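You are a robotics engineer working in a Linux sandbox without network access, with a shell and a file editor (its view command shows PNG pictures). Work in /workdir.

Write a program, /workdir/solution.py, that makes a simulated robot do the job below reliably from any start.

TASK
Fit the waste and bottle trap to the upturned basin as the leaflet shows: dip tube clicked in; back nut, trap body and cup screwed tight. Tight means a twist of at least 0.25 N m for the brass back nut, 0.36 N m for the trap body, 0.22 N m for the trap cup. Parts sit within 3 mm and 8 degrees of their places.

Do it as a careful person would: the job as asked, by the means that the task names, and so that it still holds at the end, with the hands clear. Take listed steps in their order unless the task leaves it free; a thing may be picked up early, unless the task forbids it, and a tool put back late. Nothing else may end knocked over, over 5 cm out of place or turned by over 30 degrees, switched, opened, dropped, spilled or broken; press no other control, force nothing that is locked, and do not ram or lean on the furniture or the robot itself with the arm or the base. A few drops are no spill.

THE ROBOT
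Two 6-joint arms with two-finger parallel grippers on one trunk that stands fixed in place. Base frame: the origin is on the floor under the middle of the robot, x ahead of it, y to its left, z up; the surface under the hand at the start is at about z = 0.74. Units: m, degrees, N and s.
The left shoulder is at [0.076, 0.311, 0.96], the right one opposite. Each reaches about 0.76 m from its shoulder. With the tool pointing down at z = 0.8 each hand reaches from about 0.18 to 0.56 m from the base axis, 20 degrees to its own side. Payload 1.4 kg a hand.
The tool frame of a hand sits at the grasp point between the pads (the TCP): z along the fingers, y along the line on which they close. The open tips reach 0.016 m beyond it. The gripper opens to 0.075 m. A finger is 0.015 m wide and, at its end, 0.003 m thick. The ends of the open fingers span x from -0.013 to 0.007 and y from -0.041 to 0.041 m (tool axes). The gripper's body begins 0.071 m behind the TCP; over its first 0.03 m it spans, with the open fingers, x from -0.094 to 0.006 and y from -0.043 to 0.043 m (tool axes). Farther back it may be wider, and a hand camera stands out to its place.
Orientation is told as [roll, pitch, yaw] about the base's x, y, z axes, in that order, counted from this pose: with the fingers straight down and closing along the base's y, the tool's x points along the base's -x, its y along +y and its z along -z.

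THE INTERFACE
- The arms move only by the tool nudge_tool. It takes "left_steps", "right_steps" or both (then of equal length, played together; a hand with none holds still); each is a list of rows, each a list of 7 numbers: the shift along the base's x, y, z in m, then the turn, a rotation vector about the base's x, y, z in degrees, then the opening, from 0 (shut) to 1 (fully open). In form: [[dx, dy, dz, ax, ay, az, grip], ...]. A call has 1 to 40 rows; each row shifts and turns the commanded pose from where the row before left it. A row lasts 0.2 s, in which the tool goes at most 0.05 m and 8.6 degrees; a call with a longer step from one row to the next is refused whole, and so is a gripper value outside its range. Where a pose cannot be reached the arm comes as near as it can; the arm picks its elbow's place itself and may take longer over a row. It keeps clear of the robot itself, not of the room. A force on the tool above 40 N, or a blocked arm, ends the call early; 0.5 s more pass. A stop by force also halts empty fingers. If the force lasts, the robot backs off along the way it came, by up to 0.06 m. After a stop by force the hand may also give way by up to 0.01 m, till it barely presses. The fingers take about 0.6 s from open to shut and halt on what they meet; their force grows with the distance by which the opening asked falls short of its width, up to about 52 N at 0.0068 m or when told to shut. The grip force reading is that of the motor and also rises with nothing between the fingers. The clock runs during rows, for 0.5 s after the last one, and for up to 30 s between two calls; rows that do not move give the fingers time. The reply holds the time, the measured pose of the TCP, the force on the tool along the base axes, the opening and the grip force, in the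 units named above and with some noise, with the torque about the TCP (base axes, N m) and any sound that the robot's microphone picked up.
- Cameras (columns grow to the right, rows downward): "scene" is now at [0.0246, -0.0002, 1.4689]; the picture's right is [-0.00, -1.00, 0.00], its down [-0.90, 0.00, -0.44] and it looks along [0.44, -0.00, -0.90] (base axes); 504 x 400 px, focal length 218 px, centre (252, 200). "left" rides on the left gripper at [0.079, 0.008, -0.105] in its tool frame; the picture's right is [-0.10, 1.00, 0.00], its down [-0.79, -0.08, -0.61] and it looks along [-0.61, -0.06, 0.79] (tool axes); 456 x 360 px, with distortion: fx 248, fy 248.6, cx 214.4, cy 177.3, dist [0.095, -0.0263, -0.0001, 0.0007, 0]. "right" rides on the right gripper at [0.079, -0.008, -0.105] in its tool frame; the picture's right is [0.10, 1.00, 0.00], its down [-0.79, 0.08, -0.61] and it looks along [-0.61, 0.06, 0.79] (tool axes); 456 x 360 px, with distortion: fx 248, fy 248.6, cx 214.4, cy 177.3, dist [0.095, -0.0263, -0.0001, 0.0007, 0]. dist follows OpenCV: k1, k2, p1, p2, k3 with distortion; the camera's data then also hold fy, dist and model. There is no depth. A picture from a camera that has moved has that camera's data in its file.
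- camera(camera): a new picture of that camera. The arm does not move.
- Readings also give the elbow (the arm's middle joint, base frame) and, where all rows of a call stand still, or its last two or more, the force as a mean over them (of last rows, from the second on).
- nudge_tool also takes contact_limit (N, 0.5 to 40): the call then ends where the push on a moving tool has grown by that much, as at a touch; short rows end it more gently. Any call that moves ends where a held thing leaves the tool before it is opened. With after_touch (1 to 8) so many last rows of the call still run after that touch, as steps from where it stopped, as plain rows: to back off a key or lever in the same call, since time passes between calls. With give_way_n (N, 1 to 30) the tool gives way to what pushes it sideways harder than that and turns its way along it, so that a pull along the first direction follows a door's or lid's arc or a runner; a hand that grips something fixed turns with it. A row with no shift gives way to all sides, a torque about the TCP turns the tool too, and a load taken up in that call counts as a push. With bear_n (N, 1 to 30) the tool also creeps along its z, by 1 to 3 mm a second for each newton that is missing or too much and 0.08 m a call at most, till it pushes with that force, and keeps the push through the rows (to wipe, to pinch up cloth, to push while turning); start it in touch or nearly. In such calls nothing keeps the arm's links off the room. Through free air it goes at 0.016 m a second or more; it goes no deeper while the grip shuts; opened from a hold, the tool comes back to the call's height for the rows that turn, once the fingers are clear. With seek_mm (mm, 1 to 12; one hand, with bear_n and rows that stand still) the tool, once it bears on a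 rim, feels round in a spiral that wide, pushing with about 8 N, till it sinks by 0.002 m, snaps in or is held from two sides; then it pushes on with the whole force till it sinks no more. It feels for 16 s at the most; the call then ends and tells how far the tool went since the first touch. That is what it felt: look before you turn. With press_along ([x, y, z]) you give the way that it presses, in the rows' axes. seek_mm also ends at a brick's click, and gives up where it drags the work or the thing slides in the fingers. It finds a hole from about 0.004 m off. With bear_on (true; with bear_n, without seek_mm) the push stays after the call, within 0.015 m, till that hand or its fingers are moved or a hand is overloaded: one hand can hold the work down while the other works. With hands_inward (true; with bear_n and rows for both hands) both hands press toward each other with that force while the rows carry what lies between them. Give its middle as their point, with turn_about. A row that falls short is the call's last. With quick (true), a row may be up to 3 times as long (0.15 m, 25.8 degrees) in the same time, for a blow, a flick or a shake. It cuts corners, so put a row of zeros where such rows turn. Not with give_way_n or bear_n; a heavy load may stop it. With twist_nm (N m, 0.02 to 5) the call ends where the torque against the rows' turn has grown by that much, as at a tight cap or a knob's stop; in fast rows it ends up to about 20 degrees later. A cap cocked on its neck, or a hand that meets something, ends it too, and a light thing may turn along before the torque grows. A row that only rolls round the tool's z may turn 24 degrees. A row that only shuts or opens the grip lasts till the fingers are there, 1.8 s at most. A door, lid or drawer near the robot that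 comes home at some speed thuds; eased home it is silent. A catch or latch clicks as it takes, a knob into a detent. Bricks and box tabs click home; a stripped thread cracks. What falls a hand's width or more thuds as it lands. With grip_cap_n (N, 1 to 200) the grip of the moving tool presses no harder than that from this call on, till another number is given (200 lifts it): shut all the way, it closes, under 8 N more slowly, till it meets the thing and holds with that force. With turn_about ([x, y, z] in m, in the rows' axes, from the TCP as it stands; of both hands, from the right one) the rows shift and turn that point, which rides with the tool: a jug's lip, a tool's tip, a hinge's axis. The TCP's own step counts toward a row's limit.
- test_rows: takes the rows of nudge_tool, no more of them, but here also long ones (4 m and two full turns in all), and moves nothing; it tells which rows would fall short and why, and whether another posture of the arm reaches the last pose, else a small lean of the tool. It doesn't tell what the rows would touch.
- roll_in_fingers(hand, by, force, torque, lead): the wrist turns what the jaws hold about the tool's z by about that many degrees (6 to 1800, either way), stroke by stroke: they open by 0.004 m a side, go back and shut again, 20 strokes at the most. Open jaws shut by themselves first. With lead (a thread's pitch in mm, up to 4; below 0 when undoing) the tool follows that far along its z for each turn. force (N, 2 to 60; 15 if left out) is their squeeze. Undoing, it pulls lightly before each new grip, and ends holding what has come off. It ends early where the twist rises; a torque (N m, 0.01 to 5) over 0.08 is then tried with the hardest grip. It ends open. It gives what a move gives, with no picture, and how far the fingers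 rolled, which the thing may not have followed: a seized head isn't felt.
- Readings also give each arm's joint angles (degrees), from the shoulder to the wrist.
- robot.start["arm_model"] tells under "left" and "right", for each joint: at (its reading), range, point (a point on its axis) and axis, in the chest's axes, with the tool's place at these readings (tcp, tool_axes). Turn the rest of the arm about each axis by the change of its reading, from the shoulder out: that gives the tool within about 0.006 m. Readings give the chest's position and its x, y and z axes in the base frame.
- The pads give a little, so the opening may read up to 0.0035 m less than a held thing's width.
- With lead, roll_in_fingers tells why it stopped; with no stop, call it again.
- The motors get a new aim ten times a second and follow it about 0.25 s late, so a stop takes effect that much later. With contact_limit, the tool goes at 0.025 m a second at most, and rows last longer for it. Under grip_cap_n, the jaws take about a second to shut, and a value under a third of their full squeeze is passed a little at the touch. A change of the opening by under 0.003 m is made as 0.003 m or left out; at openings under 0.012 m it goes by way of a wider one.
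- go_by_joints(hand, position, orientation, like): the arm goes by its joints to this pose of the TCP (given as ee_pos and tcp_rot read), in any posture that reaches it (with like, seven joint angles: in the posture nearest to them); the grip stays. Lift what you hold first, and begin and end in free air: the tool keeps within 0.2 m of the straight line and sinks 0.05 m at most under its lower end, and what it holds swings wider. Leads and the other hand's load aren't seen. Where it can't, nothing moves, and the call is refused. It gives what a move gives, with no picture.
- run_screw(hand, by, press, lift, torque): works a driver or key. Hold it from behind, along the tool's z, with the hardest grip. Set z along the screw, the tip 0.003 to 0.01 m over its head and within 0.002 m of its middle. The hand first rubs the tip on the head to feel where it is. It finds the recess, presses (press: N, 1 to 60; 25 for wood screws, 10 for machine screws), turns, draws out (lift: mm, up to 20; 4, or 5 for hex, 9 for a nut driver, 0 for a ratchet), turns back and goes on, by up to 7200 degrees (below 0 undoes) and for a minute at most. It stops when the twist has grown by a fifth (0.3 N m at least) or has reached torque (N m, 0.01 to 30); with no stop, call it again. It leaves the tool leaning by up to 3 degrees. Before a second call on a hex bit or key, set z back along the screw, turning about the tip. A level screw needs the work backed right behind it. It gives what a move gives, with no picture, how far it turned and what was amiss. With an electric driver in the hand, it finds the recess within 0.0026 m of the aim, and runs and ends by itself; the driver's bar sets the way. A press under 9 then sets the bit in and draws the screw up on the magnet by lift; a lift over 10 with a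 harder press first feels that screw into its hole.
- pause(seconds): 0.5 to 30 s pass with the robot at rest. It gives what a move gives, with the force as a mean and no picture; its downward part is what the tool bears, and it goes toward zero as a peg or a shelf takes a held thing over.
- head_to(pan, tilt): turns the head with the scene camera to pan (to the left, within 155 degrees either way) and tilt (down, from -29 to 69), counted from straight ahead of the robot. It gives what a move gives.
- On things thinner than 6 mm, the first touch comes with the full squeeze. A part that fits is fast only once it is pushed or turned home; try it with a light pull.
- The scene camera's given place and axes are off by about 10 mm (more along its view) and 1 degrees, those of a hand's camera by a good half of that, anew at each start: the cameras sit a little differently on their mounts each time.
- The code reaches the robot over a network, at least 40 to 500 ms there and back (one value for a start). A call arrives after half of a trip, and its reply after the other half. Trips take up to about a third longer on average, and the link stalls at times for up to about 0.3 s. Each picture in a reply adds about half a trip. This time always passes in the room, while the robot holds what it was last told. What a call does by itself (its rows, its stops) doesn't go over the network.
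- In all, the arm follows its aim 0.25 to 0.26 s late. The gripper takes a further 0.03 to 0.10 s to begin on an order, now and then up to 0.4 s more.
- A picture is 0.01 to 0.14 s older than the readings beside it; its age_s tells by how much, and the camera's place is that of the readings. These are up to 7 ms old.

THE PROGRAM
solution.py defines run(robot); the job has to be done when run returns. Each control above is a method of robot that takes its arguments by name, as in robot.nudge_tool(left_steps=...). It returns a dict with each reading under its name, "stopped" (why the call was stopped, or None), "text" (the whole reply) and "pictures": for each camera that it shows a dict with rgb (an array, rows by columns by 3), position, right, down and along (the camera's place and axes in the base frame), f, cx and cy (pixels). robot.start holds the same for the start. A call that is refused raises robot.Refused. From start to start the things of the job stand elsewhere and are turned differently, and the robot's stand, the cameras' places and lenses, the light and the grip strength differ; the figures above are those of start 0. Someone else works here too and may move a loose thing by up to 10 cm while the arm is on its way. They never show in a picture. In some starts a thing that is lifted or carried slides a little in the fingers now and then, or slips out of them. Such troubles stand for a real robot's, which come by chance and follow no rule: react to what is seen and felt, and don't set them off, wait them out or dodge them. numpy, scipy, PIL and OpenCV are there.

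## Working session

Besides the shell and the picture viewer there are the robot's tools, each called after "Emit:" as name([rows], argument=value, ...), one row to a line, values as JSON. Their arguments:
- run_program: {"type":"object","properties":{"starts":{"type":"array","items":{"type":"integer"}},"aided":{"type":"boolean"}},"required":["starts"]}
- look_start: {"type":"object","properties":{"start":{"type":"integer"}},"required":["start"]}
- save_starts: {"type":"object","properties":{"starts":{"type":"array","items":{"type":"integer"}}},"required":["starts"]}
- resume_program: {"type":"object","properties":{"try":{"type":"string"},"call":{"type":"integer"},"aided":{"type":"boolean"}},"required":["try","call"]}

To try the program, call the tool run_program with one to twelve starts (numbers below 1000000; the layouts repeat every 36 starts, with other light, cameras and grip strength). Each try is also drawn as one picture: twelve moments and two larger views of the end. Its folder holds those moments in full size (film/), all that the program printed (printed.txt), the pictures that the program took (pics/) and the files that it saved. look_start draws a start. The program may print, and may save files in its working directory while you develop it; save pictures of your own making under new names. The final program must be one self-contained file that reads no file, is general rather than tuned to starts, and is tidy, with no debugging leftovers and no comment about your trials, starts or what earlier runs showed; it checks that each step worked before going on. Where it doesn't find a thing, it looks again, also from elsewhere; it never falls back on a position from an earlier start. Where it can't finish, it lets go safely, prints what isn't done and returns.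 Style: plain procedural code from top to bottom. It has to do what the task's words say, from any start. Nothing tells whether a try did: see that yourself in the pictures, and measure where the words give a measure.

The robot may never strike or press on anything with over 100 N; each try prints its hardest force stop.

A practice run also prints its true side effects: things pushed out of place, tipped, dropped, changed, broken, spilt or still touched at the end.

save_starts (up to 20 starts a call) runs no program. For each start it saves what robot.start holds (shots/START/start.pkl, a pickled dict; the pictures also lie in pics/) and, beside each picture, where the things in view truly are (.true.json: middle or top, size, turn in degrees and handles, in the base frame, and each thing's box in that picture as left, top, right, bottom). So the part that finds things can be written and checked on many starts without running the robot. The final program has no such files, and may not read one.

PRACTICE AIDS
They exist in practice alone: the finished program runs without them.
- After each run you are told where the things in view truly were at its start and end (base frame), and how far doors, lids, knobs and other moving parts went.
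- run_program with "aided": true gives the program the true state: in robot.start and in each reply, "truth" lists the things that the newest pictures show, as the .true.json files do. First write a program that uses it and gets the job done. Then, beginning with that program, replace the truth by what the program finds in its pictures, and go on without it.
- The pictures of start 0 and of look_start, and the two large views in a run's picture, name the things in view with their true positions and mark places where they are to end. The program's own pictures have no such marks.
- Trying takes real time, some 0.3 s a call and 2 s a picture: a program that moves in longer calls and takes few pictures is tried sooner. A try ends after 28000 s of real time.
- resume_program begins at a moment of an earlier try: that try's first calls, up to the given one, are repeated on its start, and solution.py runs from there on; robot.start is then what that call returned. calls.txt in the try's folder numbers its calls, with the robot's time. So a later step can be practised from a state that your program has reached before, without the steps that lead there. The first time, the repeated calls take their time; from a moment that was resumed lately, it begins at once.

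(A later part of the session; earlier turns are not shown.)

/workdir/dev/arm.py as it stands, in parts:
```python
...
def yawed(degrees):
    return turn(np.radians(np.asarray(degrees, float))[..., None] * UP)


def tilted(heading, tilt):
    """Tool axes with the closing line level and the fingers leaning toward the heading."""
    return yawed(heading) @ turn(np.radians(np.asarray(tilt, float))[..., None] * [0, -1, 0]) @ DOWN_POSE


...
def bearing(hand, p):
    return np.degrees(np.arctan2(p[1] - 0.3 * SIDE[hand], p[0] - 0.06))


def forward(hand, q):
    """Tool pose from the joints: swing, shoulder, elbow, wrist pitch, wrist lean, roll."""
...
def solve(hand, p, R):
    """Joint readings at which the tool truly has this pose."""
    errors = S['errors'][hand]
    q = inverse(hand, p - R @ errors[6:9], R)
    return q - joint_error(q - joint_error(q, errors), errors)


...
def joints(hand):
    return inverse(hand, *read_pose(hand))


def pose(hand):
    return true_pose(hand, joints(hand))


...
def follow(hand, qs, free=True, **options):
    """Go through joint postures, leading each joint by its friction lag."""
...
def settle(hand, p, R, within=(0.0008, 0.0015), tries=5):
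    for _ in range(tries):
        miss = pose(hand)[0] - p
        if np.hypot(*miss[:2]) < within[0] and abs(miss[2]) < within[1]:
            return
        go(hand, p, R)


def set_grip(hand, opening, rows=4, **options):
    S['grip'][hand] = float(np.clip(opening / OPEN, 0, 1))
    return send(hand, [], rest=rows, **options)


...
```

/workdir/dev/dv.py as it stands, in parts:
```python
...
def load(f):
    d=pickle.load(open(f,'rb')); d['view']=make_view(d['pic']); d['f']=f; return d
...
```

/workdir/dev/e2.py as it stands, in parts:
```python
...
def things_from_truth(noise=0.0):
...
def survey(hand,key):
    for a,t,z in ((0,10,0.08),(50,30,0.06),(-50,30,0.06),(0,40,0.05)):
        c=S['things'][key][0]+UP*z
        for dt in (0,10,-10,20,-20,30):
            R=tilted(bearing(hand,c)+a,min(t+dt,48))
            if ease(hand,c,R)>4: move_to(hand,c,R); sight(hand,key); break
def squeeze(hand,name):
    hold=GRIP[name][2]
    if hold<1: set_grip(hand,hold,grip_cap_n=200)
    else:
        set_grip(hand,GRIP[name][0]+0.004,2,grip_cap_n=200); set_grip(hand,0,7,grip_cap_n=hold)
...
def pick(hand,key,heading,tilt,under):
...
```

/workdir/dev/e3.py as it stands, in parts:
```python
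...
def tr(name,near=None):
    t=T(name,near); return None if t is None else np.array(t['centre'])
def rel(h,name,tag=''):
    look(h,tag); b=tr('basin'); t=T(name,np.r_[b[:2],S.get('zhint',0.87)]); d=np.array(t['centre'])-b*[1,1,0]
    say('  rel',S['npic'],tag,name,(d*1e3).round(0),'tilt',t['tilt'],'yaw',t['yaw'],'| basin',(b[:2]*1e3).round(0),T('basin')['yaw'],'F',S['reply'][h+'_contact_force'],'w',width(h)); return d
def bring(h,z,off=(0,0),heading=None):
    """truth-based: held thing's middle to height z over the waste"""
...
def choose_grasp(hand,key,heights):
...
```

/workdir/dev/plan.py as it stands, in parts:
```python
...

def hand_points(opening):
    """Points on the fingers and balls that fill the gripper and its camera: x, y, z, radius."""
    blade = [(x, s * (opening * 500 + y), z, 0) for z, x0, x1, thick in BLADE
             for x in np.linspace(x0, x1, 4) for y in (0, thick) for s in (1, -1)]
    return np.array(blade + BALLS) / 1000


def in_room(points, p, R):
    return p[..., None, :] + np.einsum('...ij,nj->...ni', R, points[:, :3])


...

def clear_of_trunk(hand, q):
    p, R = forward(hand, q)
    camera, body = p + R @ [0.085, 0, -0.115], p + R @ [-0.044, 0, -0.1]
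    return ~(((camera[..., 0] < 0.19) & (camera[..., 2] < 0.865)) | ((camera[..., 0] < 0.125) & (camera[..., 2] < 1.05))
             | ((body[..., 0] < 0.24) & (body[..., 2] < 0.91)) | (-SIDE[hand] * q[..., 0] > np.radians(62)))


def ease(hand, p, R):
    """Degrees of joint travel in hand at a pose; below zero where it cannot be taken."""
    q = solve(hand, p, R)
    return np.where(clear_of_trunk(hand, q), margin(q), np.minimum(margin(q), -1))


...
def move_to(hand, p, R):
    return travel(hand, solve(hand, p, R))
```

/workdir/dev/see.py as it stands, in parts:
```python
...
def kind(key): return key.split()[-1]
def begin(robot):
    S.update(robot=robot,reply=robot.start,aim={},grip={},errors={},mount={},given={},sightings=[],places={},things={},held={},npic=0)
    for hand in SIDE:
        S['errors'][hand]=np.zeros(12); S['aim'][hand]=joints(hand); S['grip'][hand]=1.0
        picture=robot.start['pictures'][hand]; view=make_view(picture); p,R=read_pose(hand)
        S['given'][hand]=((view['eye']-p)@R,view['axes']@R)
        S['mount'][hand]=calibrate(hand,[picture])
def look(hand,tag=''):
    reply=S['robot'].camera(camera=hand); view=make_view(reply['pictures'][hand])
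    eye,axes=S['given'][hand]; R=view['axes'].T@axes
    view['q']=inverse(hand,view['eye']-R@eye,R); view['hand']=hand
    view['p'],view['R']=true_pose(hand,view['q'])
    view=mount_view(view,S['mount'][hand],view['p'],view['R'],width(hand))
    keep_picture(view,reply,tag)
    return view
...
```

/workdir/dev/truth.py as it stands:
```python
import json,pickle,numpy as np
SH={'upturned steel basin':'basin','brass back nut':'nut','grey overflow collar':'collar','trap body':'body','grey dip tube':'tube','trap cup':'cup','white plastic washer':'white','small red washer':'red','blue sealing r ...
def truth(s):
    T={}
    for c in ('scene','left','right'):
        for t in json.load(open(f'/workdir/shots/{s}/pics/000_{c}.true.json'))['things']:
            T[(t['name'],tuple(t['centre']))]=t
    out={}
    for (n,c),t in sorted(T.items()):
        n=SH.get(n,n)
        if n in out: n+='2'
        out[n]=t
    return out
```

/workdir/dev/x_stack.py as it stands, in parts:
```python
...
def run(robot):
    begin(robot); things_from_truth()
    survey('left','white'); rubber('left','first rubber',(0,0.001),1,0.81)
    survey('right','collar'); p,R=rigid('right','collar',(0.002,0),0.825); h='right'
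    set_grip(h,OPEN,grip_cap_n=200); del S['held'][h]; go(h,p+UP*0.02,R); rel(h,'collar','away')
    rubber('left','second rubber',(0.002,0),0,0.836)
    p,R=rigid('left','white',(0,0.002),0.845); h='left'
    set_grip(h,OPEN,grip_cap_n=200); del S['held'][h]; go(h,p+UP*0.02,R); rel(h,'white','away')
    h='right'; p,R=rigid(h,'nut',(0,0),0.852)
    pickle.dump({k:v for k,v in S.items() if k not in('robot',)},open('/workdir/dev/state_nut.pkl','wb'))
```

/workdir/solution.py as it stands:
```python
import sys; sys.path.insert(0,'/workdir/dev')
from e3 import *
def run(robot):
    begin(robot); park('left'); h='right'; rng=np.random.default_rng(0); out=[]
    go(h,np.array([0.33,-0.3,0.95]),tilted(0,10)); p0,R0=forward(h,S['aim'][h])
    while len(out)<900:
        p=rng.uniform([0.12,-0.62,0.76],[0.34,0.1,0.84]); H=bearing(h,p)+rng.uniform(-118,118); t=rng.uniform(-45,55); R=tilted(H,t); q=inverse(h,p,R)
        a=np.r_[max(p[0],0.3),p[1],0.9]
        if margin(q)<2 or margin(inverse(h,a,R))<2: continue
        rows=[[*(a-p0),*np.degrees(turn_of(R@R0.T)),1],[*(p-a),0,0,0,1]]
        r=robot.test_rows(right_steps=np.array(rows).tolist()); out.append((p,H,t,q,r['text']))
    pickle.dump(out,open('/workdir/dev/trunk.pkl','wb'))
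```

```bash
cd /workdir; cat > dev/b4.py <<'E'
import sys; sys.path.insert(0,'dev')
from plan import *
import matplotlib; matplotlib.use('Agg')
E
cat > dev/b4.py <<'E'
import sys; sys.path.insert(0,'dev')
from plan import *
from scipy.optimize import minimize
D=pickle.load(open('dev/trunk.pkl','rb')); Q=np.array([d[3] for d in D]); bad=np.array(['body' in d[4] for d in D]); p,R=forward('right',Q)
old=~clear_of_trunk('right',Q); print('old rule: missed',(bad&~old).sum(),'needless',(~bad&old).sum())
pts=hand_points(OPEN); X=in_room(pts,p,R)
def gap(u,X=X,r=pts[:,3]):
    d=np.stack([X[...,0]-u[0],abs(X[...,1])-u[1],X[...,2]-u[2],u[3]-X[...,2]],-1); return (np.linalg.norm(d.clip(0),axis=-1)+d.max(-1).clip(None,0)-r).min(-1)-u[4]
def loss(u): return np.logaddexp(0,np.where(bad,1,-1)*gap(u)/0.003).sum()
best=min((minimize(loss,u,method='Nelder-Mead',options=dict(maxfev=700)) for u in([.15,.4,.89,.7,.01],[.14,.5,.81,.7,.01],[.16,.4,.9,.85,.01])),key=lambda r:r.fun)
g=gap(best.x); print(best.x,best.fun,'missed',(bad&(g>0)).sum(),g[bad].max(),'needless',(~bad&(g<0)).sum(),g[~bad].min())
for i in np.argsort(-g*bad)[:6]: print(p[i],round(D[i][1]),round(D[i][2]),np.degrees(Q[i]).round(),g[i].round(3))
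for i in np.argsort(g*~bad)[:4]: print(p[i],round(D[i][1]),round(D[i][2]),np.degrees(Q[i]).round(),g[i].round(3))
E
python3 dev/b4.py
```

```text
old rule: missed 44 needless 121
[0.1597 0.4211 0.84   0.8278 0.0103] 143.0949535485968 missed 19 0.026046318401848362 needless 25 -0.026605418732319332
[0.2584 0.0476 0.7952] 168 5 [  64.   37.   98.   46.   85. -103.] 0.026
[ 0.2551 -0.0285  0.7801] 154 14 [  55.   29.  116.   38.   76. -100.] 0.022
[ 0.2    -0.2573  0.8164] 3 -2 [ 13.  -2. 148.  36.  90.  11.] 0.021
[ 0.2721 -0.4076  0.8248] -135 -17 [-50.   7. 142.  33.  73.  85.] 0.019
[0.268  0.0202 0.8163] 136 -13 [ 68.  40.  92.  53. 102. -67.] 0.015
[ 0.2407 -0.0049  0.8189] 176 -11 [  71.   22.  121.   35.  100. -105.] 0.013
[0.2263 0.0953 0.7995] 181 -39 [ 86.  45. 102.  29. 129. -96.] -0.027
[ 0.3141 -0.2243  0.8165] 5 35 [ 20.  -6. 156.  -5.  98.  12.] -0.013
[ 0.2063 -0.5226  0.7691] -51 12 [-57.  18. 137.  13.  89.  -5.] -0.012
[ 0.2771 -0.3889  0.7876] -50 33 [-15.  -2. 161.  -7. 108.  31.] -0.009
```

```bash
cd /workdir; cat > dev/b5.py <<'E'
import sys; sys.path.insert(0,'dev')
from plan import *
from scipy.optimize import minimize
D=pickle.load(open('dev/trunk.pkl','rb')); Q=np.array([d[3] for d in D]); bad=np.array(['body' in d[4] for d in D]); p,R=forward('right',Q)
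def gap(u):
    B=np.r_[[[0,0,0,0.02]],[[u[4],0,u[5],u[6]],[-.044,0,u[7],u[8]],[-.044,0,-.166,u[9]],[-.044,.03,-.09,u[12]],[-.044,-.03,-.09,u[12]]]]; X=in_room(B,p,R)
    d=np.stack([X[...,0]-u[0],abs(X[...,1])-u[1],X[...,2]-u[2],u[3]-X[...,2]],-1); g=np.linalg.norm(d.clip(0),axis=-1)+d.max(-1).clip(None,0)
    g=np.minimum(g,np.hypot(X[...,0]-0.06,X[...,1]+0.3)-u[10]); g=np.minimum(g,np.hypot(X[...,0]-0.0,X[...,1])-u[11])
    return (g-B[:,3]).min(-1)
u0=np.array([.16,.42,.85,.82,.08,-.11,.04,-.11,.05,.05,.06,.08,.03])
def loss(u): return np.logaddexp(0,np.where(bad,1,-1)*gap(u)/0.002).sum()+(((u-u0)/0.02)**2).sum()
best=minimize(loss,u0,method='Powell'); best=minimize(loss,best.x,method='BFGS')
g=gap(best.x); print(best.x,best.fun,'missed',(bad&(g>0)).sum(),g[bad].max(),'needless',(~bad&(g<0)).sum(),g[~bad].min(),[(m,(bad&(g>m)).sum(),(~bad&(g<m)).sum()) for m in(.005,.01)])
for i in np.argsort(-g*bad)[:4]: print(p[i],round(D[i][1]),round(D[i][2]),np.degrees(Q[i]).round(),g[i].round(3))
E
python3 dev/b5.py
```

```text
[ 0.1661  0.4323  0.858   0.8213  0.0708 -0.1204  0.0237 -0.0605  0.0679  0.0536  0.065   0.08    0.0342] 84.89497088430073 missed 7 0.005269133915261362 needless 8 -0.06527256257806051 [(0.005, np.int64(1), np.int64(27)), (0.01, np.int64(0), np.int64(58))]
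[ 0.1732 -0.4786  0.8371] -159 -3 [-72.  -4. 143.  40.  87.  87.] 0.005
[ 0.2051 -0.4086  0.828 ] 39 16 [-38. -11. 150.  37.  75. -76.] 0.004
[ 0.213  -0.4025  0.8104] 57 2 [-22.  -4. 150.  33.  88. -79.] 0.003
[ 0.2135 -0.319   0.7737] -71 -29 [-34.  29. 138.  37.  73.  33.] 0.003
```

```bash
cd /workdir; python3 - <<'E'
import re
s=open('dev/plan.py').read()
a=s.index('def clear_of_trunk'); b=s.index('def ease')
s=s[:a]+'''def clear_of_trunk(hand, q):
    """Whether the hand stays off the plate that carries the arms, and off its own arm's foot."""
    X = in_room(HULL, *forward(hand, q))
    plate = np.stack([X[..., 0] - 0.166, abs(X[..., 1]) - 0.432, abs(X[..., 2] - 0.84) - 0.0185], -1)
    foot = np.hypot(X[..., 0] - 0.06, X[..., 1] - 0.3 * SIDE[hand]) - 0.065
    gap = np.minimum(np.linalg.norm(plate.clip(0), axis=-1), foot) - HULL[:, 3]
    return (gap.min(-1) > 0.009) & (-SIDE[hand] * q[..., 0] < np.radians(75))


'''+s[b:]
s=s.replace('''def hand_points''','''HULL = np.array([(0, 0, 0, 20), (71, 0, -120, 24), (-44, 0, -60, 68), (-44, 0, -166, 54), (-44, 30, -90, 34), (-44, -30, -90, 34)]) / 1000


def hand_points''',1)
open('dev/plan.py','w').write(s)
E
sed -e "s/(0.002,0),0,0.836/(0.002,0),1,0.836/" dev/x_stack.py > solution.py; cat > lg.sh <<'E'
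#!/bin/bash
# lg.sh [run-prefix] [exclude-regex] [lines] [width]
R=$(ls -d /workdir/runs/${1:-}* | tail -1); grep -Ev "${2:-^zzz}" $R/log.txt | sed 's/| basin \[371. -24.\] -90.0//; s/approached as far as the arm can//; s/the force on the tool changed by as much as was asked.*/touch/; s/np.float64//g' | cut -c1-${4:-150} | head -${3:-50}; tail -1 $R/calls.txt | cut -c1-100; tail -3 $R/printed.txt | cut -c1-200
E
chmod +x lg.sh
```

```text
(no output)
```

Emit:
run_program(starts=[10], aided=true)

```text
start 10: the program ran to its end; ended at 298 s after 167 calls; force stops 0; side effects: trap nut is still touched; picture: runs/025_start10/film.png
truly, at the start (base frame, m): upturned steel basin middle [0.371, -0.024, 0.806], turned -90.0 degrees; thick rubber washer middle [0.301, 0.345, 0.757], turned -89.0 degrees; grey overflow collar middle [0.204, -0.226, 0.75], turned 131.0 degrees; thick rubber washer middle [0.303, 0.165, 0.757], turned -89.0 degrees; white plastic washer middle [0.302, 0.255, 0.755], turned -89.0 degrees; small red washer middle [0.394, 0.206, 0.755], turned -89.0 degrees; blue sealing ring middle [0.393, 0.306, 0.756], turned -89.0 degrees; brass back nut middle [0.229, -0.378, 0.745], turned 89.0 degrees; trap body middle [0.36, -0.298, 0.766], turned -65.0 degrees; grey dip tube middle [0.399, -0.467, 0.756], turned -137.0 degrees; trap cup middle [0.473, -0.227, 0.764], turned -160.0 degrees; washer board middle [0.348, 0.255, 0.747], turned -89.0 degrees
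truly, at the end (base frame, m): upturned steel basin middle [0.371, -0.024, 0.806], turned -90.0 degrees; thick rubber washer middle [0.374, -0.02, 0.86], turned 158.0 degrees; grey overflow collar middle [0.364, -0.079, 0.822], turned 163.0 degrees; thick rubber washer middle [0.371, -0.024, 0.813], turned -76.0 degrees; white plastic washer middle [0.379, -0.015, 0.861], turned -64.0 degrees; small red washer middle [0.394, 0.206, 0.755], turned -89.0 degrees; blue sealing ring middle [0.393, 0.306, 0.756], turned -89.0 degrees; brass back nut middle [0.367, -0.029, 0.877], turned -168.0 degrees; trap body middle [0.36, -0.298, 0.766], turned -65.0 degrees; grey dip tube middle [0.399, -0.467, 0.756], turned -137.0 degrees; trap cup middle [0.473, -0.227, 0.764], turned -160.0 degrees; washer board middle [0.348, 0.255, 0.747], turned -89.0 degrees; trap leaflet middle [0.653, 0.272, 0.873], turned -95.0 degrees
```

```bash
cd /workdir; ./lg.sh "" "sight|held"
```

```text
   travel score -0.026
   travel score -0.0216
   travel score -0.014
   travel score -0.026
  grasp first rubber left head -60.0 tilt 10.0 under 0.0065 ease 43 25 ground 0.0010 near 0.010 cost 0.5
   travel score -0.026
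  at [-0.5 -0.5  1. ] [0.0, 0.8, 2.3]
  rel 13 there rubber [  0.   1. 871.] tilt 2 yaw -75.0  F [6.3, -6.5, 0.7] w 0.057
  rel 14 guided rubber [  0.   1. 848.] tilt 3 yaw -76.0  F [0.5, -0.3, 2.3] w 0.0581
  rel 15 open rubber [  0.   0. 813.] tilt 0 yaw -76.0  F [0.1, 0.6, 2.0] w 0.075
  rel 16 combed rubber [  0.   0. 813.] tilt 0 yaw -76.0  F [0.4, -0.9, 3.8] w 0.0499
  rel 17 away rubber [  0.   0. 813.] tilt 0 yaw -76.0  F [1.6, -0.5, -1.5] w 0.06
  grasp collar right head 7 tilt -10.0 ease 35 -10 ground 0.0057 near 0.005 cost 22.8
  at [ 0.5 -0.5 -0. ] [0.5, 0.2, 1.8]
   !! t120 right hand out of reach, : row 17 (row 17: joint 4 at its end (1 is at the shoulder); short by 0.009 m and 1.0 degrees)
   !! t121 right hand out of reach, : row 1 (row 1: joint 4 at its end (1 is at the shoulder); short by 0.016 m and 5.0 degrees)
   !! t123 right hand out of reach, : row 1 (row 1: joint 4 at its end (1 is at the shoulder); short by 0.022 m and 7.0 degrees)
   !! t125 right hand out of reach, : row 1 (row 1: joint 4 at its end (1 is at the shoulder); short by 0.022 m and 7.0 degrees)
   !! t126 right hand out of reach, : row 1 (row 1: joint 4 at its end (1 is at the shoulder); short by 0.022 m and 7.0 degrees)
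   !! t128 right hand out of reach, : row 1 (row 1: joint 4 at its end (1 is at the shoulder); short by 0.021 m and 6.0 degrees)
  rel 27 there collar [ -8. -50. 886.] tilt 2 yaw 164.0  F [-7.1, -7.2, -1.7] w 0.0571
   !! t134 stopped in row 6 (right hand): touch
  rel 28 down collar [ -9. -51. 865.] tilt 2 yaw 164.0  F [0.1, 0.2, 0.6] w 0.0571
   !! t138 right hand out of reach, : row 2 (row 2: joint 4 at its end (1 is at the shoulder); short by 0.022 m and 0.0 degrees)
  rel 29 away collar [ -7. -55. 822.] tilt 8 yaw 163.0  F [-6.3, -6.6, -1.4] w 0.075
  grasp second rubber left head 65.0 tilt 10.0 under 0.0065 ease 35 26 ground 0.0010 near 0.010 cost 0.7
  at [ 0.6 -0.5  0. ] [-0.1, 2.4, 3.5]
   travel score -0.026
  rel 38 there rubber [  2.   2. 879.] tilt 4 yaw 159.0  F [6.2, -4.3, 5.3] w 0.0437
  rel 39 guided rubber [  2.   1. 860.] tilt 28 yaw 156.0  F [0.0, 0.7, 2.0] w 0.0557
  rel 40 open rubber [  2.   1. 860.] tilt 28 yaw 156.0  F [0.8, -0.9, 2.0] w 0.0747
  rel 41 combed rubber [  3.   4. 860.] tilt 38 yaw 157.0  F [-1.2, 1.0, 2.7] w 0.0509
  rel 42 away rubber [  3.   4. 860.] tilt 39 yaw 157.0  F [1.3, -1.3, -2.4] w 0.0598
  grasp white left head -65.0 tilt 10.0 under 0.0065 ease 35 23 ground 0.0010 near 0.010 cost 0.7
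   travel score -0.026
  at [0.9 0.6 1.2] [1.2, -0.5, 3.7]
  rel 51 there white [  1.   2. 886.] tilt 2 yaw -70.0  F [0.6, 0.0, 1.5] w 0.0582
   !! t245 stopped in row 5 (left hand): touch
  rel 52 down white [  1.   2. 875.] tilt 1 yaw -71.0  F [-4.1, 3.7, -1.7] w 0.0582
  rel 53 away white [  7.  10. 861.] tilt 38 yaw -64.0  F [-6.4, 7.3, -2.5] w 0.075
  grasp nut right head -61 tilt 0.0 ease 29 11 ground 0.0040 near 0.005 cost 1.6
  at [-0.8  0.6 -0. ] [-0.6, -0.9, 2.4]
  rel 62 there nut [ -2.  -2. 885.] tilt 3 yaw -168.0  F [7.7, 5.8, 0.7] w 0.0523
   !! t298 stopped in row 4 (right hand): touch
  rel 63 down nut [ -4.  -5. 877.] tilt 3 yaw -168.0  F [0.2, 0.1, 0.8] w 0.0523
167 298.0 s camera
```

```bash
cd /workdir; grep -E "held" runs/025_start10/log.txt | cut -c1-120 | head -4; python3 dev/show.py 025 3 2.2 75 8r 13r 14r 38r 39r 41r
```

```text
  held 7 0.70 [-0.2 -0.1 13.8] moved [-2.1 -0.1  2. ] [3.1 3.1 0.5] w 0.0443
  held 8 0.68 [ 0.7 -0.  12.2] moved [ 0.9  0.1 -1.6] [ 0.   1.  -0.5] w 0.0443
  held 21 0.59 [-2.7  0.2 21.6] moved [-0.1  0.2 -0.7] [-0.7 -2.4  1.2] w 0.0571
  held 22 0.56 [-2.8  0.2 21.1] moved [-0.1  0.  -0.5] [-0.5  2.1 -1.3] w 0.0571
```

View /workdir/dev/z.png

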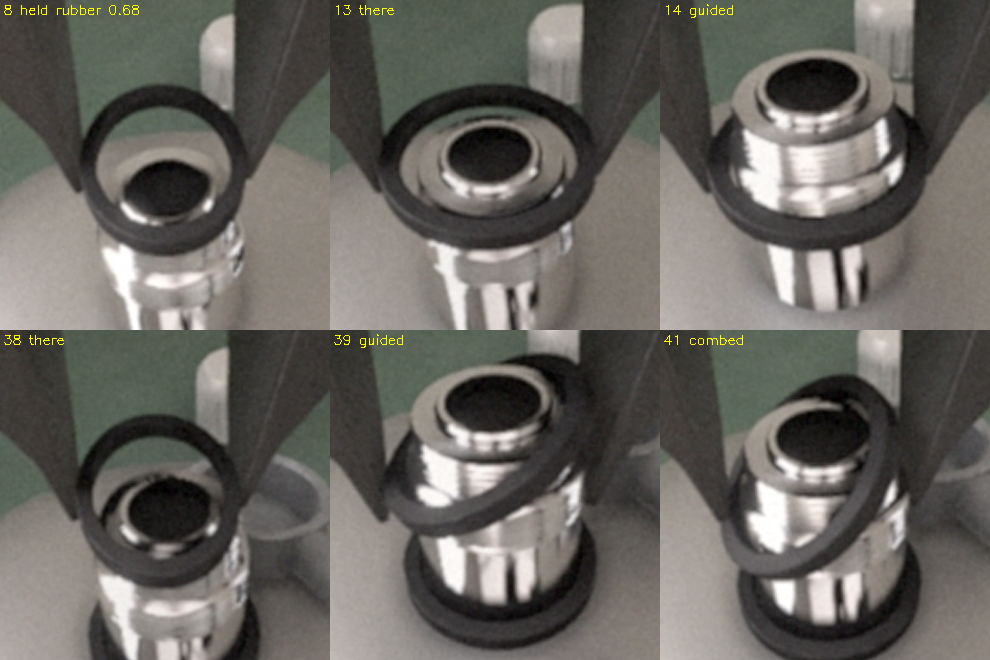

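```bash
cd /workdir
cat > dev/b6.py <<'E'
import sys; sys.path.insert(0,'dev')
import e3; from e3 import *
def load(s):
    S.update(errors={h:np.zeros(12) for h in SIDE},things={},held={},reply={'truth':[]}); g=os.getcwd; os.getcwd=lambda:'start%d'%s; T0=things_from_truth(); os.getcwd=g; return T0
if __name__=='__main__':
  for s in range(36):
    load(s); out=[]
    for key,hs in(('collar',(0.02,-0.05)),('nut',(0.02,-0.03)),('cup',(0.13,0.07))):
        c=[]
        for h in SIDE:
            L=[]; e3.say=lambda*a:L.append(a)
            try: choose_grasp(h,key,hs); c.append((float(L[0][-1].split()[-1]),h[0],L[0][5]))
            except ValueError: pass
        out.append('%s%d:%.0f'%(min(c)[1],min(c)[2],min(c)[0]))
    print(s,*out,end=' | ')
E
python3 dev/b6.py
```

```text
Traceback (most recent call last):
  File "/workdir/dev/b6.py", line 14, in <module>
    out.append('%s%d:%.0f'%(min(c)[1],min(c)[2],min(c)[0]))
                            ~~~^^^
ValueError: min() iterable argument is empty
```

```bash
cd /workdir; sed -i "s/c=\[\]$/c=[(999,'-',0)]/" dev/b6.py; python3 dev/b6.py
```

```text
0 r15:0 -0:999 r25:1 | 1 r30:2 r40:3 l40:3 | 2 -0:999 r15:0 r30:2 | 3 r10:0 r10:0 r50:4 | 4 r30:2 r30:2 r50:4 | 5 l25:2 r30:2 r45:3 | 6 l10:0 l30:2 l35:2 | 7 r10:0 r15:0 r20:1 | 8 r25:2 r-10:30 r20:1 | 9 l0:1 r25:2 r40:3 | 10 r-10:22 r0:2 r15:0 | 11 r10:0 l45:27 r20:1 | 12 r25:1 r25:1 l35:2 | 13 -0:999 r25:1 r40:3 | 14 r45:4 r10:0 r20:1 | 15 r15:0 r25:1 r25:1 | 16 r15:0 r15:0 r30:2 | 17 l35:2 r40:3 r50:5 | 18 r25:1 r25:1 r35:2 | 19 l35:2 r40:3 r50:4 | 20 r15:0 r15:1 r25:1 | 21 l10:1 r30:2 r40:3 | 22 l20:1 r25:2 r40:3 | 23 -0:999 r30:2 -0:999 | 24 r10:0 r15:0 r25:1 | 25 r20:1 r20:1 r35:2 | 26 r20:1 r20:1 r30:2 | 27 r25:1 r25:1 r45:3 | 28 r10:0 r10:0 r20:1 | 29 r15:1 r15:0 r25:1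 | 30 r40:4 r30:2 r20:1 | 31 r20:1 r40:3 r30:2 | 32 r15:1 l15:0 r30:2 | 33 l10:0 r25:2 r35:2 | 34 r35:2 r10:1 r15:1 | 35 r10:1 r10:0 r15:0 | 
```

```bash
cd /workdir; python3 - <<'E'
import sys; sys.path.insert(0,'dev')
from truth import *
for s in range(36):
    T=truth(s); o=[]
    for n in('collar','nut','body','tube','cup'):
        c=np.array(T[n]['centre']); d=min(np.hypot(c[0]-.06,c[1]-.3*k) for k in(1,-1))
        if d>0.62 or c[0]<0.235: o.append('%s(%.0f,%.0f)d%.0f%s'%(n,c[0]*100,c[1]*100,d*1000,'y%d'%T[n]['yaw'] if n in('body','tube') else ''))
    if o: print(s,*o,end=' | ')
E
```

```text
0 nut(21,-0)d330 | 2 collar(76,-22)d706 tube(70,-8)d674y-94 | 3 cup(73,-35)d670 | 4 cup(23,-11)d255 | 8 nut(22,-20)d188 | 9 collar(23,-6)d292 cup(64,-3)d640 | 10 collar(20,-23)d162 nut(23,-38)d186 | 11 nut(23,-21)d194 | 12 tube(69,-30)d628y-11 | 13 collar(76,-14)d720 | 14 collar(69,-34)d632 | 15 tube(68,-13)d638y-119 | 17 body(73,-4)d721y-4 cup(68,-16)d635 | 21 body(74,-6)d721y67 | 22 cup(69,-18)d637 | 23 collar(72,-10)d691 cup(76,-28)d704 | 24 body(68,-3)d671y101 | 26 tube(72,-23)d660y53 | 27 cup(71,-22)d659 | 30 collar(23,-10)d265 | 31 nut(65,-5)d646 | 33 body(22,2)d328y107 | 
```

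```bash
cd /workdir
sed -i "s/if hold<1: set_grip(hand,hold,grip_cap_n=200)/if hold<1: set_grip(hand,hold,7,grip_cap_n=15)/" dev/e2.py
cat >> dev/e3.py <<'E'
def onto(h,key,off,z,top=0.888):
    name=kind(key); g=(choose_ring_grasp if name in('white','rubber','red','blue') else choose_grasp)(h,key,(top-0.872+0.02,z-0.872)); pick(h,key,*g)
    p,R=bring(h,top,off); rel(h,name,'there'); S['zhint']=z
    go(h,p+UP*(z-top),R,step=0.005,free=False,contact_limit=8); rel(h,name,'down'); return p,R
def let_go(h,p,R):
    name=kind(S['held'].pop(h)[0]); set_grip(h,OPEN,grip_cap_n=200); go(h,p+UP*0.02,R); rel(h,name,'away')
def save(n): pickle.dump({k:v for k,v in S.items() if k not in('robot',)},open('/workdir/dev/state_%s.pkl'%n,'wb'))
def restore(robot,n): S.update(pickle.load(open('/workdir/dev/state_%s.pkl'%n,'rb')),robot=robot,npic=0)
E
cat > solution.py <<'E'
import sys; sys.path.insert(0,'/workdir/dev')
from e3 import *
def run(robot):
    begin(robot); things_from_truth(); L,Rt='left','right'
    survey(L,'white'); let_go(L,*onto(L,'first rubber',(0,0),0.822))
    survey(Rt,'collar'); let_go(Rt,*onto(Rt,'collar',(0.002,0),0.827,0.892))
    let_go(L,*onto(L,'second rubber',(0.0015,0),0.844))
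    let_go(L,*onto(L,'white',(0,0.002),0.848))
    onto(Rt,'nut',(0,0),0.852); save('nut')
E
```

```text
(no output)
```

Emit:
run_program(starts=[35], aided=true)

```text
start 35: the program ran to its end; ended at 275 s after 146 calls; force stops 0; side effects: trap nut is still touched; picture: runs/026_start35/film.png
truly, at the start (base frame, m): upturned steel basin middle [0.364, -0.079, 0.806], turned -177.0 degrees; thick rubber washer middle [0.33, 0.306, 0.757], turned -86.0 degrees; grey overflow collar middle [0.258, -0.29, 0.75], turned 87.0 degrees; thick rubber washer middle [0.343, 0.127, 0.757], turned -86.0 degrees; white plastic washer middle [0.336, 0.216, 0.755], turned -86.0 degrees; small red washer middle [0.432, 0.173, 0.755], turned -86.0 degrees; blue sealing ring middle [0.424, 0.273, 0.756], turned -86.0 degrees; brass back nut middle [0.276, -0.501, 0.745], turned -49.0 degrees; trap body middle [0.306, -0.385, 0.766], turned 179.0 degrees; grey dip tube middle [0.429, -0.564, 0.756], turned -142.0 degrees; trap cup middle [0.456, -0.352, 0.764], turned -154.0 degrees; washer board middle [0.382, 0.22, 0.747], turned -86.0 degrees
truly, at the end (base frame, m): upturned steel basin middle [0.364, -0.08, 0.806], turned -177.0 degrees; thick rubber washer middle [0.364, -0.079, 0.839], turned -78.0 degrees; grey overflow collar middle [0.368, -0.07, 0.826], turned 69.0 degrees; thick rubber washer middle [0.364, -0.08, 0.813], turned -78.0 degrees; white plastic washer middle [0.364, -0.079, 0.843], turned -122.0 degrees; small red washer middle [0.433, 0.173, 0.755], turned -86.0 degrees; blue sealing ring middle [0.425, 0.273, 0.756], turned -86.0 degrees; brass back nut middle [0.364, -0.08, 0.86], turned 6.0 degrees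; trap body middle [0.306, -0.385, 0.766], turned 179.0 degrees; grey dip tube middle [0.429, -0.564, 0.756], turned -142.0 degrees; trap cup middle [0.456, -0.352, 0.764], turned -154.0 degrees; washer board middle [0.383, 0.22, 0.747], turned -86.0 degrees; trap leaflet middle [0.683, 0.125, 0.873], turned -88.0 degrees; thread tape spool middle [0.35, 0.72, 0.748], turned -90.0 degrees
```

```bash
cd /workdir; ./lg.sh "" "sight|held|travel|  at "
```

```text
  grasp first rubber left head -60.0 tilt 15.0 under 0.0065 ease 55 15 ground 0.0007 near 0.010 cost 0.6
  rel 13 there rubber [ -1.   2. 888.] tilt 4 yaw -77.0 | basin [364. -79.] -177.0 F [5.7, -6.4, 1.5] w 0.0436
  rel 14 down rubber [  0.   0. 824.] tilt 7 yaw -78.0 | basin [364. -79.] -177.0 F [1.1, 0.1, 2.8] w 0.058
  rel 15 away rubber [  0.  -1. 813.] tilt 0 yaw -78.0 | basin [364. -79.] -177.0 F [-0.6, 2.0, -3.2] w 0.0749
  grasp collar right head 46 tilt 10.0 ease 24 29 ground 0.0057 near 0.008 cost 0.7
  rel 27 there collar [  2.   0. 892.] tilt 2 yaw 76.0 | basin [364. -79.] -177.0 F [-0.4, 0.2, 2.6] w 0.0572
   !! t132 stopped in row 8 (right hand): touch
  rel 28 down collar [ -1.  -1. 880.] tilt 8 yaw 77.0 | basin [364. -79.] -177.0 F [-4.1, -3.4, -0.8] w 0.0576
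  rel 29 away collar [  0.  -1. 872.] tilt 38 yaw 77.0 | basin [364. -79.] -177.0 F [0.3, 0.3, -3.4] w 0.0749
  grasp second rubber left head -60.0 tilt 15.0 under 0.0065 ease 41 16 ground 0.0009 near 0.010 cost 0.9
  rel 37 there rubber [  3.  -3. 891.] tilt 4 yaw -78.0 | basin [364. -79.] -177.0 F [1.5, -1.3, 3.2] w 0.0432
   !! t182 stopped in row 10 (left hand): touch
  rel 38 down rubber [  1.  -2. 862.] tilt 14 yaw -78.0 | basin [364. -79.] -177.0 F [-4.0, 5.2, -1.8] w 0.0576
  rel 39 away rubber [  0.  -1. 849.] tilt 14 yaw -79.0 | basin [364. -79.] -177.0 F [-0.6, 0.7, -4.2] w 0.0749
  grasp white left head -15.0 tilt 40.0 under 0.0035 ease 19 63 ground 0.0001 near 0.010 cost 5.5
  rel 48 there white [  1.   0. 889.] tilt 0 yaw -122.0 | basin [364. -79.] -177.0 F [0.2, -0.7, 2.9] w 0.058
  rel 49 down white [  0.   0. 850.] tilt 10 yaw -122.0 | basin [364. -79.] -177.0 F [0.5, -0.3, 2.6] w 0.058
  rel 50 away white [  0.   0. 843.] tilt 0 yaw -122.0 | basin [364. -79.] -177.0 F [-0.8, 0.3, -2.2] w 0.0749
  grasp nut right head -19 tilt 10.0 ease 47 29 ground 0.0040 near 0.005 cost 0.4
  rel 57 there nut [  0.  -1. 889.] tilt 0 yaw 6.0 | basin [364. -79.] -177.0 F [0.0, 1.9, 2.3] w 0.0522
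  rel 58 down nut [  0.   0. 860.] tilt 0 yaw 6.0 | basin [364. -80.] -177.0 F [-0.7, 1.8, 7.2] w 0.0522
146 274.3 s camera
```

```bash
cd /workdir
cat >> dev/e3.py <<'E'
def arc(h,axis,p,R,deg,dz=0,step=8,**o):
    n=int(abs(deg)/step)+1; u=np.arange(1,n+1)/n; Y=yawed(u*deg); ps=axis+Y@(p-axis)+u[:,None]*dz*UP; Rs=Y@R
    ok=follow(h,solve(h,ps,Rs),**o); return ps[-1],Rs[-1],ok
def rep(h,name,tag):
    look(h,tag); b=T('basin'); t=T(name); r=S['reply']; p,R=pose(h)
    say(tag,S['npic'],name,((np.array(t['centre'])-np.array(b['centre'])*[1,1,0])*1e3).round(0).astype(int),'t',t['tilt'],'yaw',t['yaw'],'hd %.0f z %.1f'%(np.degrees(np.arctan2(-R[0,1],R[1,1])),p[2]*1e3),'B',b['centre'][:2],b['yaw'],'F',r[h+'_contact_force'],'Tz',r[h+'_wrist_torque'][2],'w',r[h+'_grip_width'])
E
cat > solution.py <<'E'
import sys; sys.path.insert(0,'/workdir/dev')
from e3 import *
def run(robot):
    restore(robot,'nut'); h='right'; key,c,A=S['held'][h]; p,R=pose(h); axis=p+R@c; p=p-UP*0.002
    p,R,ok=arc(h,axis,p,R,-60,free=False); rep(h,'nut','first')
    for k in range(9):
        set_grip(h,0.07,grip_cap_n=200); z=T('nut')['centre'][2]-0.0055; p=p+UP*(z-(p+R@c)[2])
        p,R,ok=arc(h,axis,p,R,120); settle(h,p,R); 
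        if k<2: rep(h,'nut',' open')
        squeeze(h,'nut'); p,R,ok=arc(h,axis,p,R,-120,-0.001,free=False); rep(h,'nut','turned')
E
```

```text
(no output)
```

Emit:
resume_program(try="026_start35", call=146, aided=true)

```text
start 35: the program ran to its end; ended at 450 s after 72 calls; force stops 0; side effects: trap nut is still touched; picture: runs/027_start35/film.png
truly, at the start (base frame, m): upturned steel basin middle [0.364, -0.079, 0.806], turned -177.0 degrees; thick rubber washer middle [0.33, 0.306, 0.757], turned -86.0 degrees; grey overflow collar middle [0.258, -0.29, 0.75], turned 87.0 degrees; thick rubber washer middle [0.343, 0.127, 0.757], turned -86.0 degrees; white plastic washer middle [0.336, 0.216, 0.755], turned -86.0 degrees; small red washer middle [0.432, 0.173, 0.755], turned -86.0 degrees; blue sealing ring middle [0.424, 0.273, 0.756], turned -86.0 degrees; brass back nut middle [0.276, -0.501, 0.745], turned -49.0 degrees; trap body middle [0.306, -0.385, 0.766], turned 179.0 degrees; grey dip tube middle [0.429, -0.564, 0.756], turned -142.0 degrees; trap cup middle [0.456, -0.352, 0.764], turned -154.0 degrees; washer board middle [0.382, 0.22, 0.747], turned -86.0 degrees
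truly, at the end (base frame, m): upturned steel basin middle [0.363, -0.078, 0.806], turned -178.0 degrees; thick rubber washer middle [0.363, -0.078, 0.839], turned -80.0 degrees; grey overflow collar middle [0.368, -0.069, 0.826], turned 67.0 degrees; thick rubber washer middle [0.363, -0.079, 0.813], turned -79.0 degrees; white plastic washer middle [0.363, -0.078, 0.843], turned -123.0 degrees; small red washer middle [0.433, 0.173, 0.755], turned -86.0 degrees; blue sealing ring middle [0.425, 0.273, 0.756], turned -86.0 degrees; brass back nut middle [0.363, -0.078, 0.852], turned -52.0 degrees; trap body middle [0.306, -0.385, 0.766], turned 179.0 degrees; trap cup middle [0.456, -0.352, 0.764], turned -154.0 degrees; washer board middle [0.383, 0.22, 0.747], turned -86.0 degrees; trap leaflet middle [0.683, 0.125, 0.873], turned -88.0 degrees; thread tape spool middle [0.35, 0.72, 0.748], turned -90.0 degrees
```

```bash
cd /workdir; ./lg.sh "" "sight|held|travel|  at "
```

```text
first 1 nut [  0   0 859] t 0 yaw -53.0 hd -24 z 874.8 B [0.364, -0.08] -177.0 F [6.0, 3.9, -0.6] Tz 0.16 w 0.0522
 open 2 nut [  0   0 859] t 0 yaw -53.0 hd 96 z 872.8 B [0.364, -0.08] -177.0 F [-5.6, -3.9, -1.8] Tz 0.03 w 0.0702
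turned 3 nut [  0   0 858] t 0 yaw -173.0 hd -24 z 874.4 B [0.364, -0.079] -177.0 F [4.4, 2.4, 0.2] Tz 0.12 w 0.0522
 open 4 nut [  0   0 858] t 0 yaw -173.0 hd 96 z 874.5 B [0.364, -0.079] -177.0 F [1.6, -0.3, 2.9] Tz -0.09 w 0.0702
turned 5 nut [  0   0 858] t 0 yaw 68.0 hd -24 z 873.1 B [0.364, -0.079] -177.0 F [4.9, 2.8, 0.7] Tz 0.14 w 0.0522
turned 6 nut [  0   0 857] t 0 yaw -51.0 hd -23 z 869.0 B [0.362, -0.079] -178.0 F [5.7, 3.3, -2.5] Tz 0.12 w 0.058
turned 7 nut [  0   0 856] t 0 yaw -173.0 hd -24 z 871.4 B [0.362, -0.079] -178.0 F [4.8, 3.0, 0.5] Tz 0.13 w 0.0522
turned 8 nut [  0   0 855] t 0 yaw 67.0 hd -23 z 872.1 B [0.362, -0.079] -178.0 F [3.7, 3.2, 0.1] Tz 0.08 w 0.0518
turned 9 nut [  0   0 855] t 0 yaw -53.0 hd -24 z 870.6 B [0.363, -0.079] -178.0 F [3.4, 1.9, -0.9] Tz 0.1 w 0.0522
turned 10 nut [  0   0 854] t 0 yaw -172.0 hd -24 z 870.7 B [0.363, -0.079] -178.0 F [5.9, 5.1, -0.5] Tz 0.12 w 0.0522
turned 11 nut [  0   0 853] t 0 yaw 68.0 hd -24 z 869.4 B [0.363, -0.079] -178.0 F [5.0, 3.3, -0.2] Tz 0.08 w 0.0522
turned 12 nut [  0   0 852] t 0 yaw -52.0 hd -23 z 867.9 B [0.363, -0.078] -178.0 F [5.0, 3.4, -0.3] Tz 0.1 w 0.0526
218 449.9 s camera
```

```bash
cd /workdir; cat > solution.py <<'E'
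import sys; sys.path.insert(0,'/workdir/dev')
from e3 import *
def run(robot):
    restore(robot,'nut'); h='right'; key,c,A=S['held'][h]; p,R=pose(h); axis=p+R@c; p0,R0=p,R; S['reply']=robot.start; S['aim'][h]=joints(h)
    p,R=axis+yawed(-60)@(p-axis),yawed(-60)@R; look(h)
    for k in range(5):
        set_grip(h,0.07,grip_cap_n=200); z=T('nut')['centre'][2]-0.0055; p=p+UP*(z-(p+R@c)[2]+0.001)
        p,R,ok=arc(h,axis,p,R,120); settle(h,p,R); set_grip(h,0,7,grip_cap_n=50); out=[]
        for j in range(8):
            p,R,ok=arc(h,axis,p,R,-15,-0.0001,free=False); look(h); out.append('%.2f/%d/%d'%(S['reply'][h+'_wrist_torque'][2],T('nut')['yaw'],T('basin')['yaw']))
        say(*out); rep(h,'nut','turned')
E
```

```text
(no output)
```

Emit:
resume_program(try="027_start35", call=218, aided=true)

```text
start 35: the program ran to its end; ended at 609 s after 110 calls; force stops 0; side effects: trap nut is still touched; picture: runs/028_start35/film.png
truly, at the start (base frame, m): upturned steel basin middle [0.364, -0.079, 0.806], turned -177.0 degrees; thick rubber washer middle [0.33, 0.306, 0.757], turned -86.0 degrees; grey overflow collar middle [0.258, -0.29, 0.75], turned 87.0 degrees; thick rubber washer middle [0.343, 0.127, 0.757], turned -86.0 degrees; white plastic washer middle [0.336, 0.216, 0.755], turned -86.0 degrees; small red washer middle [0.432, 0.173, 0.755], turned -86.0 degrees; blue sealing ring middle [0.424, 0.273, 0.756], turned -86.0 degrees; brass back nut middle [0.276, -0.501, 0.745], turned -49.0 degrees; trap body middle [0.306, -0.385, 0.766], turned 179.0 degrees; grey dip tube middle [0.429, -0.564, 0.756], turned -142.0 degrees; trap cup middle [0.456, -0.352, 0.764], turned -154.0 degrees; washer board middle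 [0.382, 0.22, 0.747], turned -86.0 degrees
truly, at the end (base frame, m): upturned steel basin middle [0.365, -0.081, 0.806], turned -76.0 degrees; thick rubber washer middle [0.364, -0.081, 0.839], turned 13.0 degrees; grey overflow collar middle [0.354, -0.078, 0.826], turned 163.0 degrees; thick rubber washer middle [0.365, -0.081, 0.813], turned 20.0 degrees; white plastic washer middle [0.364, -0.081, 0.843], turned -34.0 degrees; small red washer middle [0.433, 0.173, 0.755], turned -86.0 degrees; blue sealing ring middle [0.425, 0.273, 0.756], turned -86.0 degrees; brass back nut middle [0.365, -0.081, 0.85], turned 83.0 degrees; trap body middle [0.306, -0.385, 0.766], turned 179.0 degrees; trap cup middle [0.456, -0.352, 0.764], turned -154.0 degrees; washer board middle [0.383, 0.22, 0.747], turned -86.0 degrees; trap leaflet middle [0.683, 0.125, 0.873], turned -88.0 degrees; thread tape spool middle [0.35, 0.72, 0.748], turned -90.0 degrees
```

```bash
cd /workdir; ./lg.sh "" "sight|held|travel|  at "
```

```text
0.09/-67/-178 0.09/-82/-178 0.14/-97/-178 0.10/-112/-178 0.11/-127/-178 0.13/-142/-178 0.11/-157/-178 0.10/-172/-178
turned 10 nut [  0   0 852] t 0 yaw -172.0 hd -24 z 866.5 B [0.363, -0.078] -178.0 F [4.1, 3.5, -0.1] Tz 0.1 w 0.0518
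0.12/173/-178 0.13/158/-178 0.11/143/-178 0.12/128/-178 0.14/113/-178 0.11/98/-178 0.15/83/-178 0.12/68/-178
turned 19 nut [  0   0 851] t 0 yaw 68.0 hd -23 z 868.9 B [0.363, -0.078] -178.0 F [3.7, 3.6, 0.1] Tz 0.12 w 0.0518
0.10/53/-178 0.15/38/-178 0.14/23/-178 0.22/9/-178 0.66/-3/-178 0.97/-15/174 1.04/-30/160 0.92/-46/145
turned 28 nut [  0   0 850] t 0 yaw -46.0 hd -18 z 867.4 B [0.361, -0.075] 145.0 F [5.0, 5.0, -0.4] Tz 0.92 w 0.0518
0.53/-58/134 0.77/-71/121 0.88/-86/107 1.01/-100/94 0.86/-116/79 0.92/-131/64 0.86/-146/49 0.96/-161/36
turned 37 nut [  0   0 850] t 0 yaw -161.0 hd -19 z 865.4 B [0.37, -0.078] 36.0 F [6.9, 4.4, 0.4] Tz 0.96 w 0.0533
1.05/-172/25 1.04/173/11 1.05/158/-4 1.11/144/-18 1.03/128/-33 1.03/113/-47 1.06/98/-61 1.08/83/-76
turned 46 nut [  0   0 850] t 0 yaw 83.0 hd -18 z 867.3 B [0.365, -0.081] -76.0 F [6.8, 4.5, -0.9] Tz 1.08 w 0.0547
328 608.8 s camera
```

```bash
cd /workdir
cat > solution.py <<'E'
import sys; sys.path.insert(0,'/workdir/dev')
from e3 import *
def run(robot):
    restore(robot,'nut'); h='right'; S['reply']=robot.start; S['aim'][h]=joints(h); del S['held'][h]
    set_grip(h,OPEN,grip_cap_n=200); p,R=pose(h); go(h,p+UP*0.06,R); look(h)
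    S['things']['waste']=S['things']['basin']=(np.r_[tr('basin')[:2],0.872]+(S['things']['waste'][0]-[0.364,-0.079,0.872]),np.eye(3))
    survey(h,'cup')
    for c in (np.array([0.306,-0.385,0.766]),np.array([0.429,-0.564,0.756])):
        for a,t,z in ((0,-25,0.06),(0,5,0.06),(60,20,0.06),(-60,20,0.06),(100,25,0.06),(-100,25,0.06),(0,35,0.06)):
            R=tilted(bearing(h,c)+a,t); p=c+UP*z
            if ease(h,p,R)>3: move_to(h,p,R); look(h,'%d %d'%(a,t)); say(S['npic'],a,t)
    save('tight')
E
```

```text
(no output)
```

Emit:
resume_program(try="028_start35", call=328, aided=true)

```text
start 35: the program ran to its end; ended at 711 s after 35 calls; force stops 0; side effects: none; picture: runs/029_start35/film.png
truly, at the start (base frame, m): upturned steel basin middle [0.364, -0.079, 0.806], turned -177.0 degrees; thick rubber washer middle [0.33, 0.306, 0.757], turned -86.0 degrees; grey overflow collar middle [0.258, -0.29, 0.75], turned 87.0 degrees; thick rubber washer middle [0.343, 0.127, 0.757], turned -86.0 degrees; white plastic washer middle [0.336, 0.216, 0.755], turned -86.0 degrees; small red washer middle [0.432, 0.173, 0.755], turned -86.0 degrees; blue sealing ring middle [0.424, 0.273, 0.756], turned -86.0 degrees; brass back nut middle [0.276, -0.501, 0.745], turned -49.0 degrees; trap body middle [0.306, -0.385, 0.766], turned 179.0 degrees; grey dip tube middle [0.429, -0.564, 0.756], turned -142.0 degrees; trap cup middle [0.456, -0.352, 0.764], turned -154.0 degrees; washer board middle [0.382, 0.22, 0.747], turned -86.0 degrees
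truly, at the end (base frame, m): upturned steel basin middle [0.365, -0.081, 0.806], turned -76.0 degrees; grey overflow collar middle [0.354, -0.078, 0.826], turned 163.0 degrees; small red washer middle [0.433, 0.173, 0.755], turned -86.0 degrees; blue sealing ring middle [0.425, 0.273, 0.756], turned -86.0 degrees; brass back nut middle [0.365, -0.081, 0.85], turned 83.0 degrees; trap body middle [0.306, -0.385, 0.766], turned 179.0 degrees; grey dip tube middle [0.429, -0.564, 0.756], turned -142.0 degrees; trap cup middle [0.456, -0.352, 0.764], turned -154.0 degrees; long copper pipe middle [0.432, -0.665, 0.804], turned -90.0 degrees; blue taped plastic pipe middle [0.368, -0.665, 0.792], turned -90.0 degrees; long plastic pipe middle [0.432, -0.715, 0.804], turned -90.0 degrees; pipe stand middle [0.4, -0.74, 0.753], turned -90.0 degrees; red taped plastic pipe middle [0.432, -0.765, 0.786], turned -90.0 degrees; pipe set leaflet middle [0.689, -0.72, 0.873], turned -90.0 degrees; thread tape spool middle [0.35, 0.72, 0.748], turned -90.0 degrees
```

```bash
cd /workdir; ./lg.sh "" "held|travel|  at " | tr '\n' ';'; python3 dev/show.py 029 3 2.2 80 6r 7r 8r 9r 10r 11r
```

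```text
  sight 2 cup 0.74 [-1.4  0.2 -0.5] [ 0.6 -0.1] [ 458.9 -356.3  740. ];  sight 3 cup 0.68 [-0.2 -0.2 -0.3] [0.4 0.4] [ 459.7 -357.4  739.8];  sight 4 cup 0.69 [0.3 0.  0.1] [0.2 0.2] [ 459.8 -355.5  740.4];  sight 5 cup 0.71 [ 0.  -0.  -0.2] [0.2 0. ] [ 459.7 -357.   739.8];6 0 -25;7 0 5;8 60 20;9 -60 20;10 100 25;11 -100 25;12 0 5;13 60 20;14 -60 20;15 100 25;16 -100 25;17 0 35;363 710.2 s camera;
```

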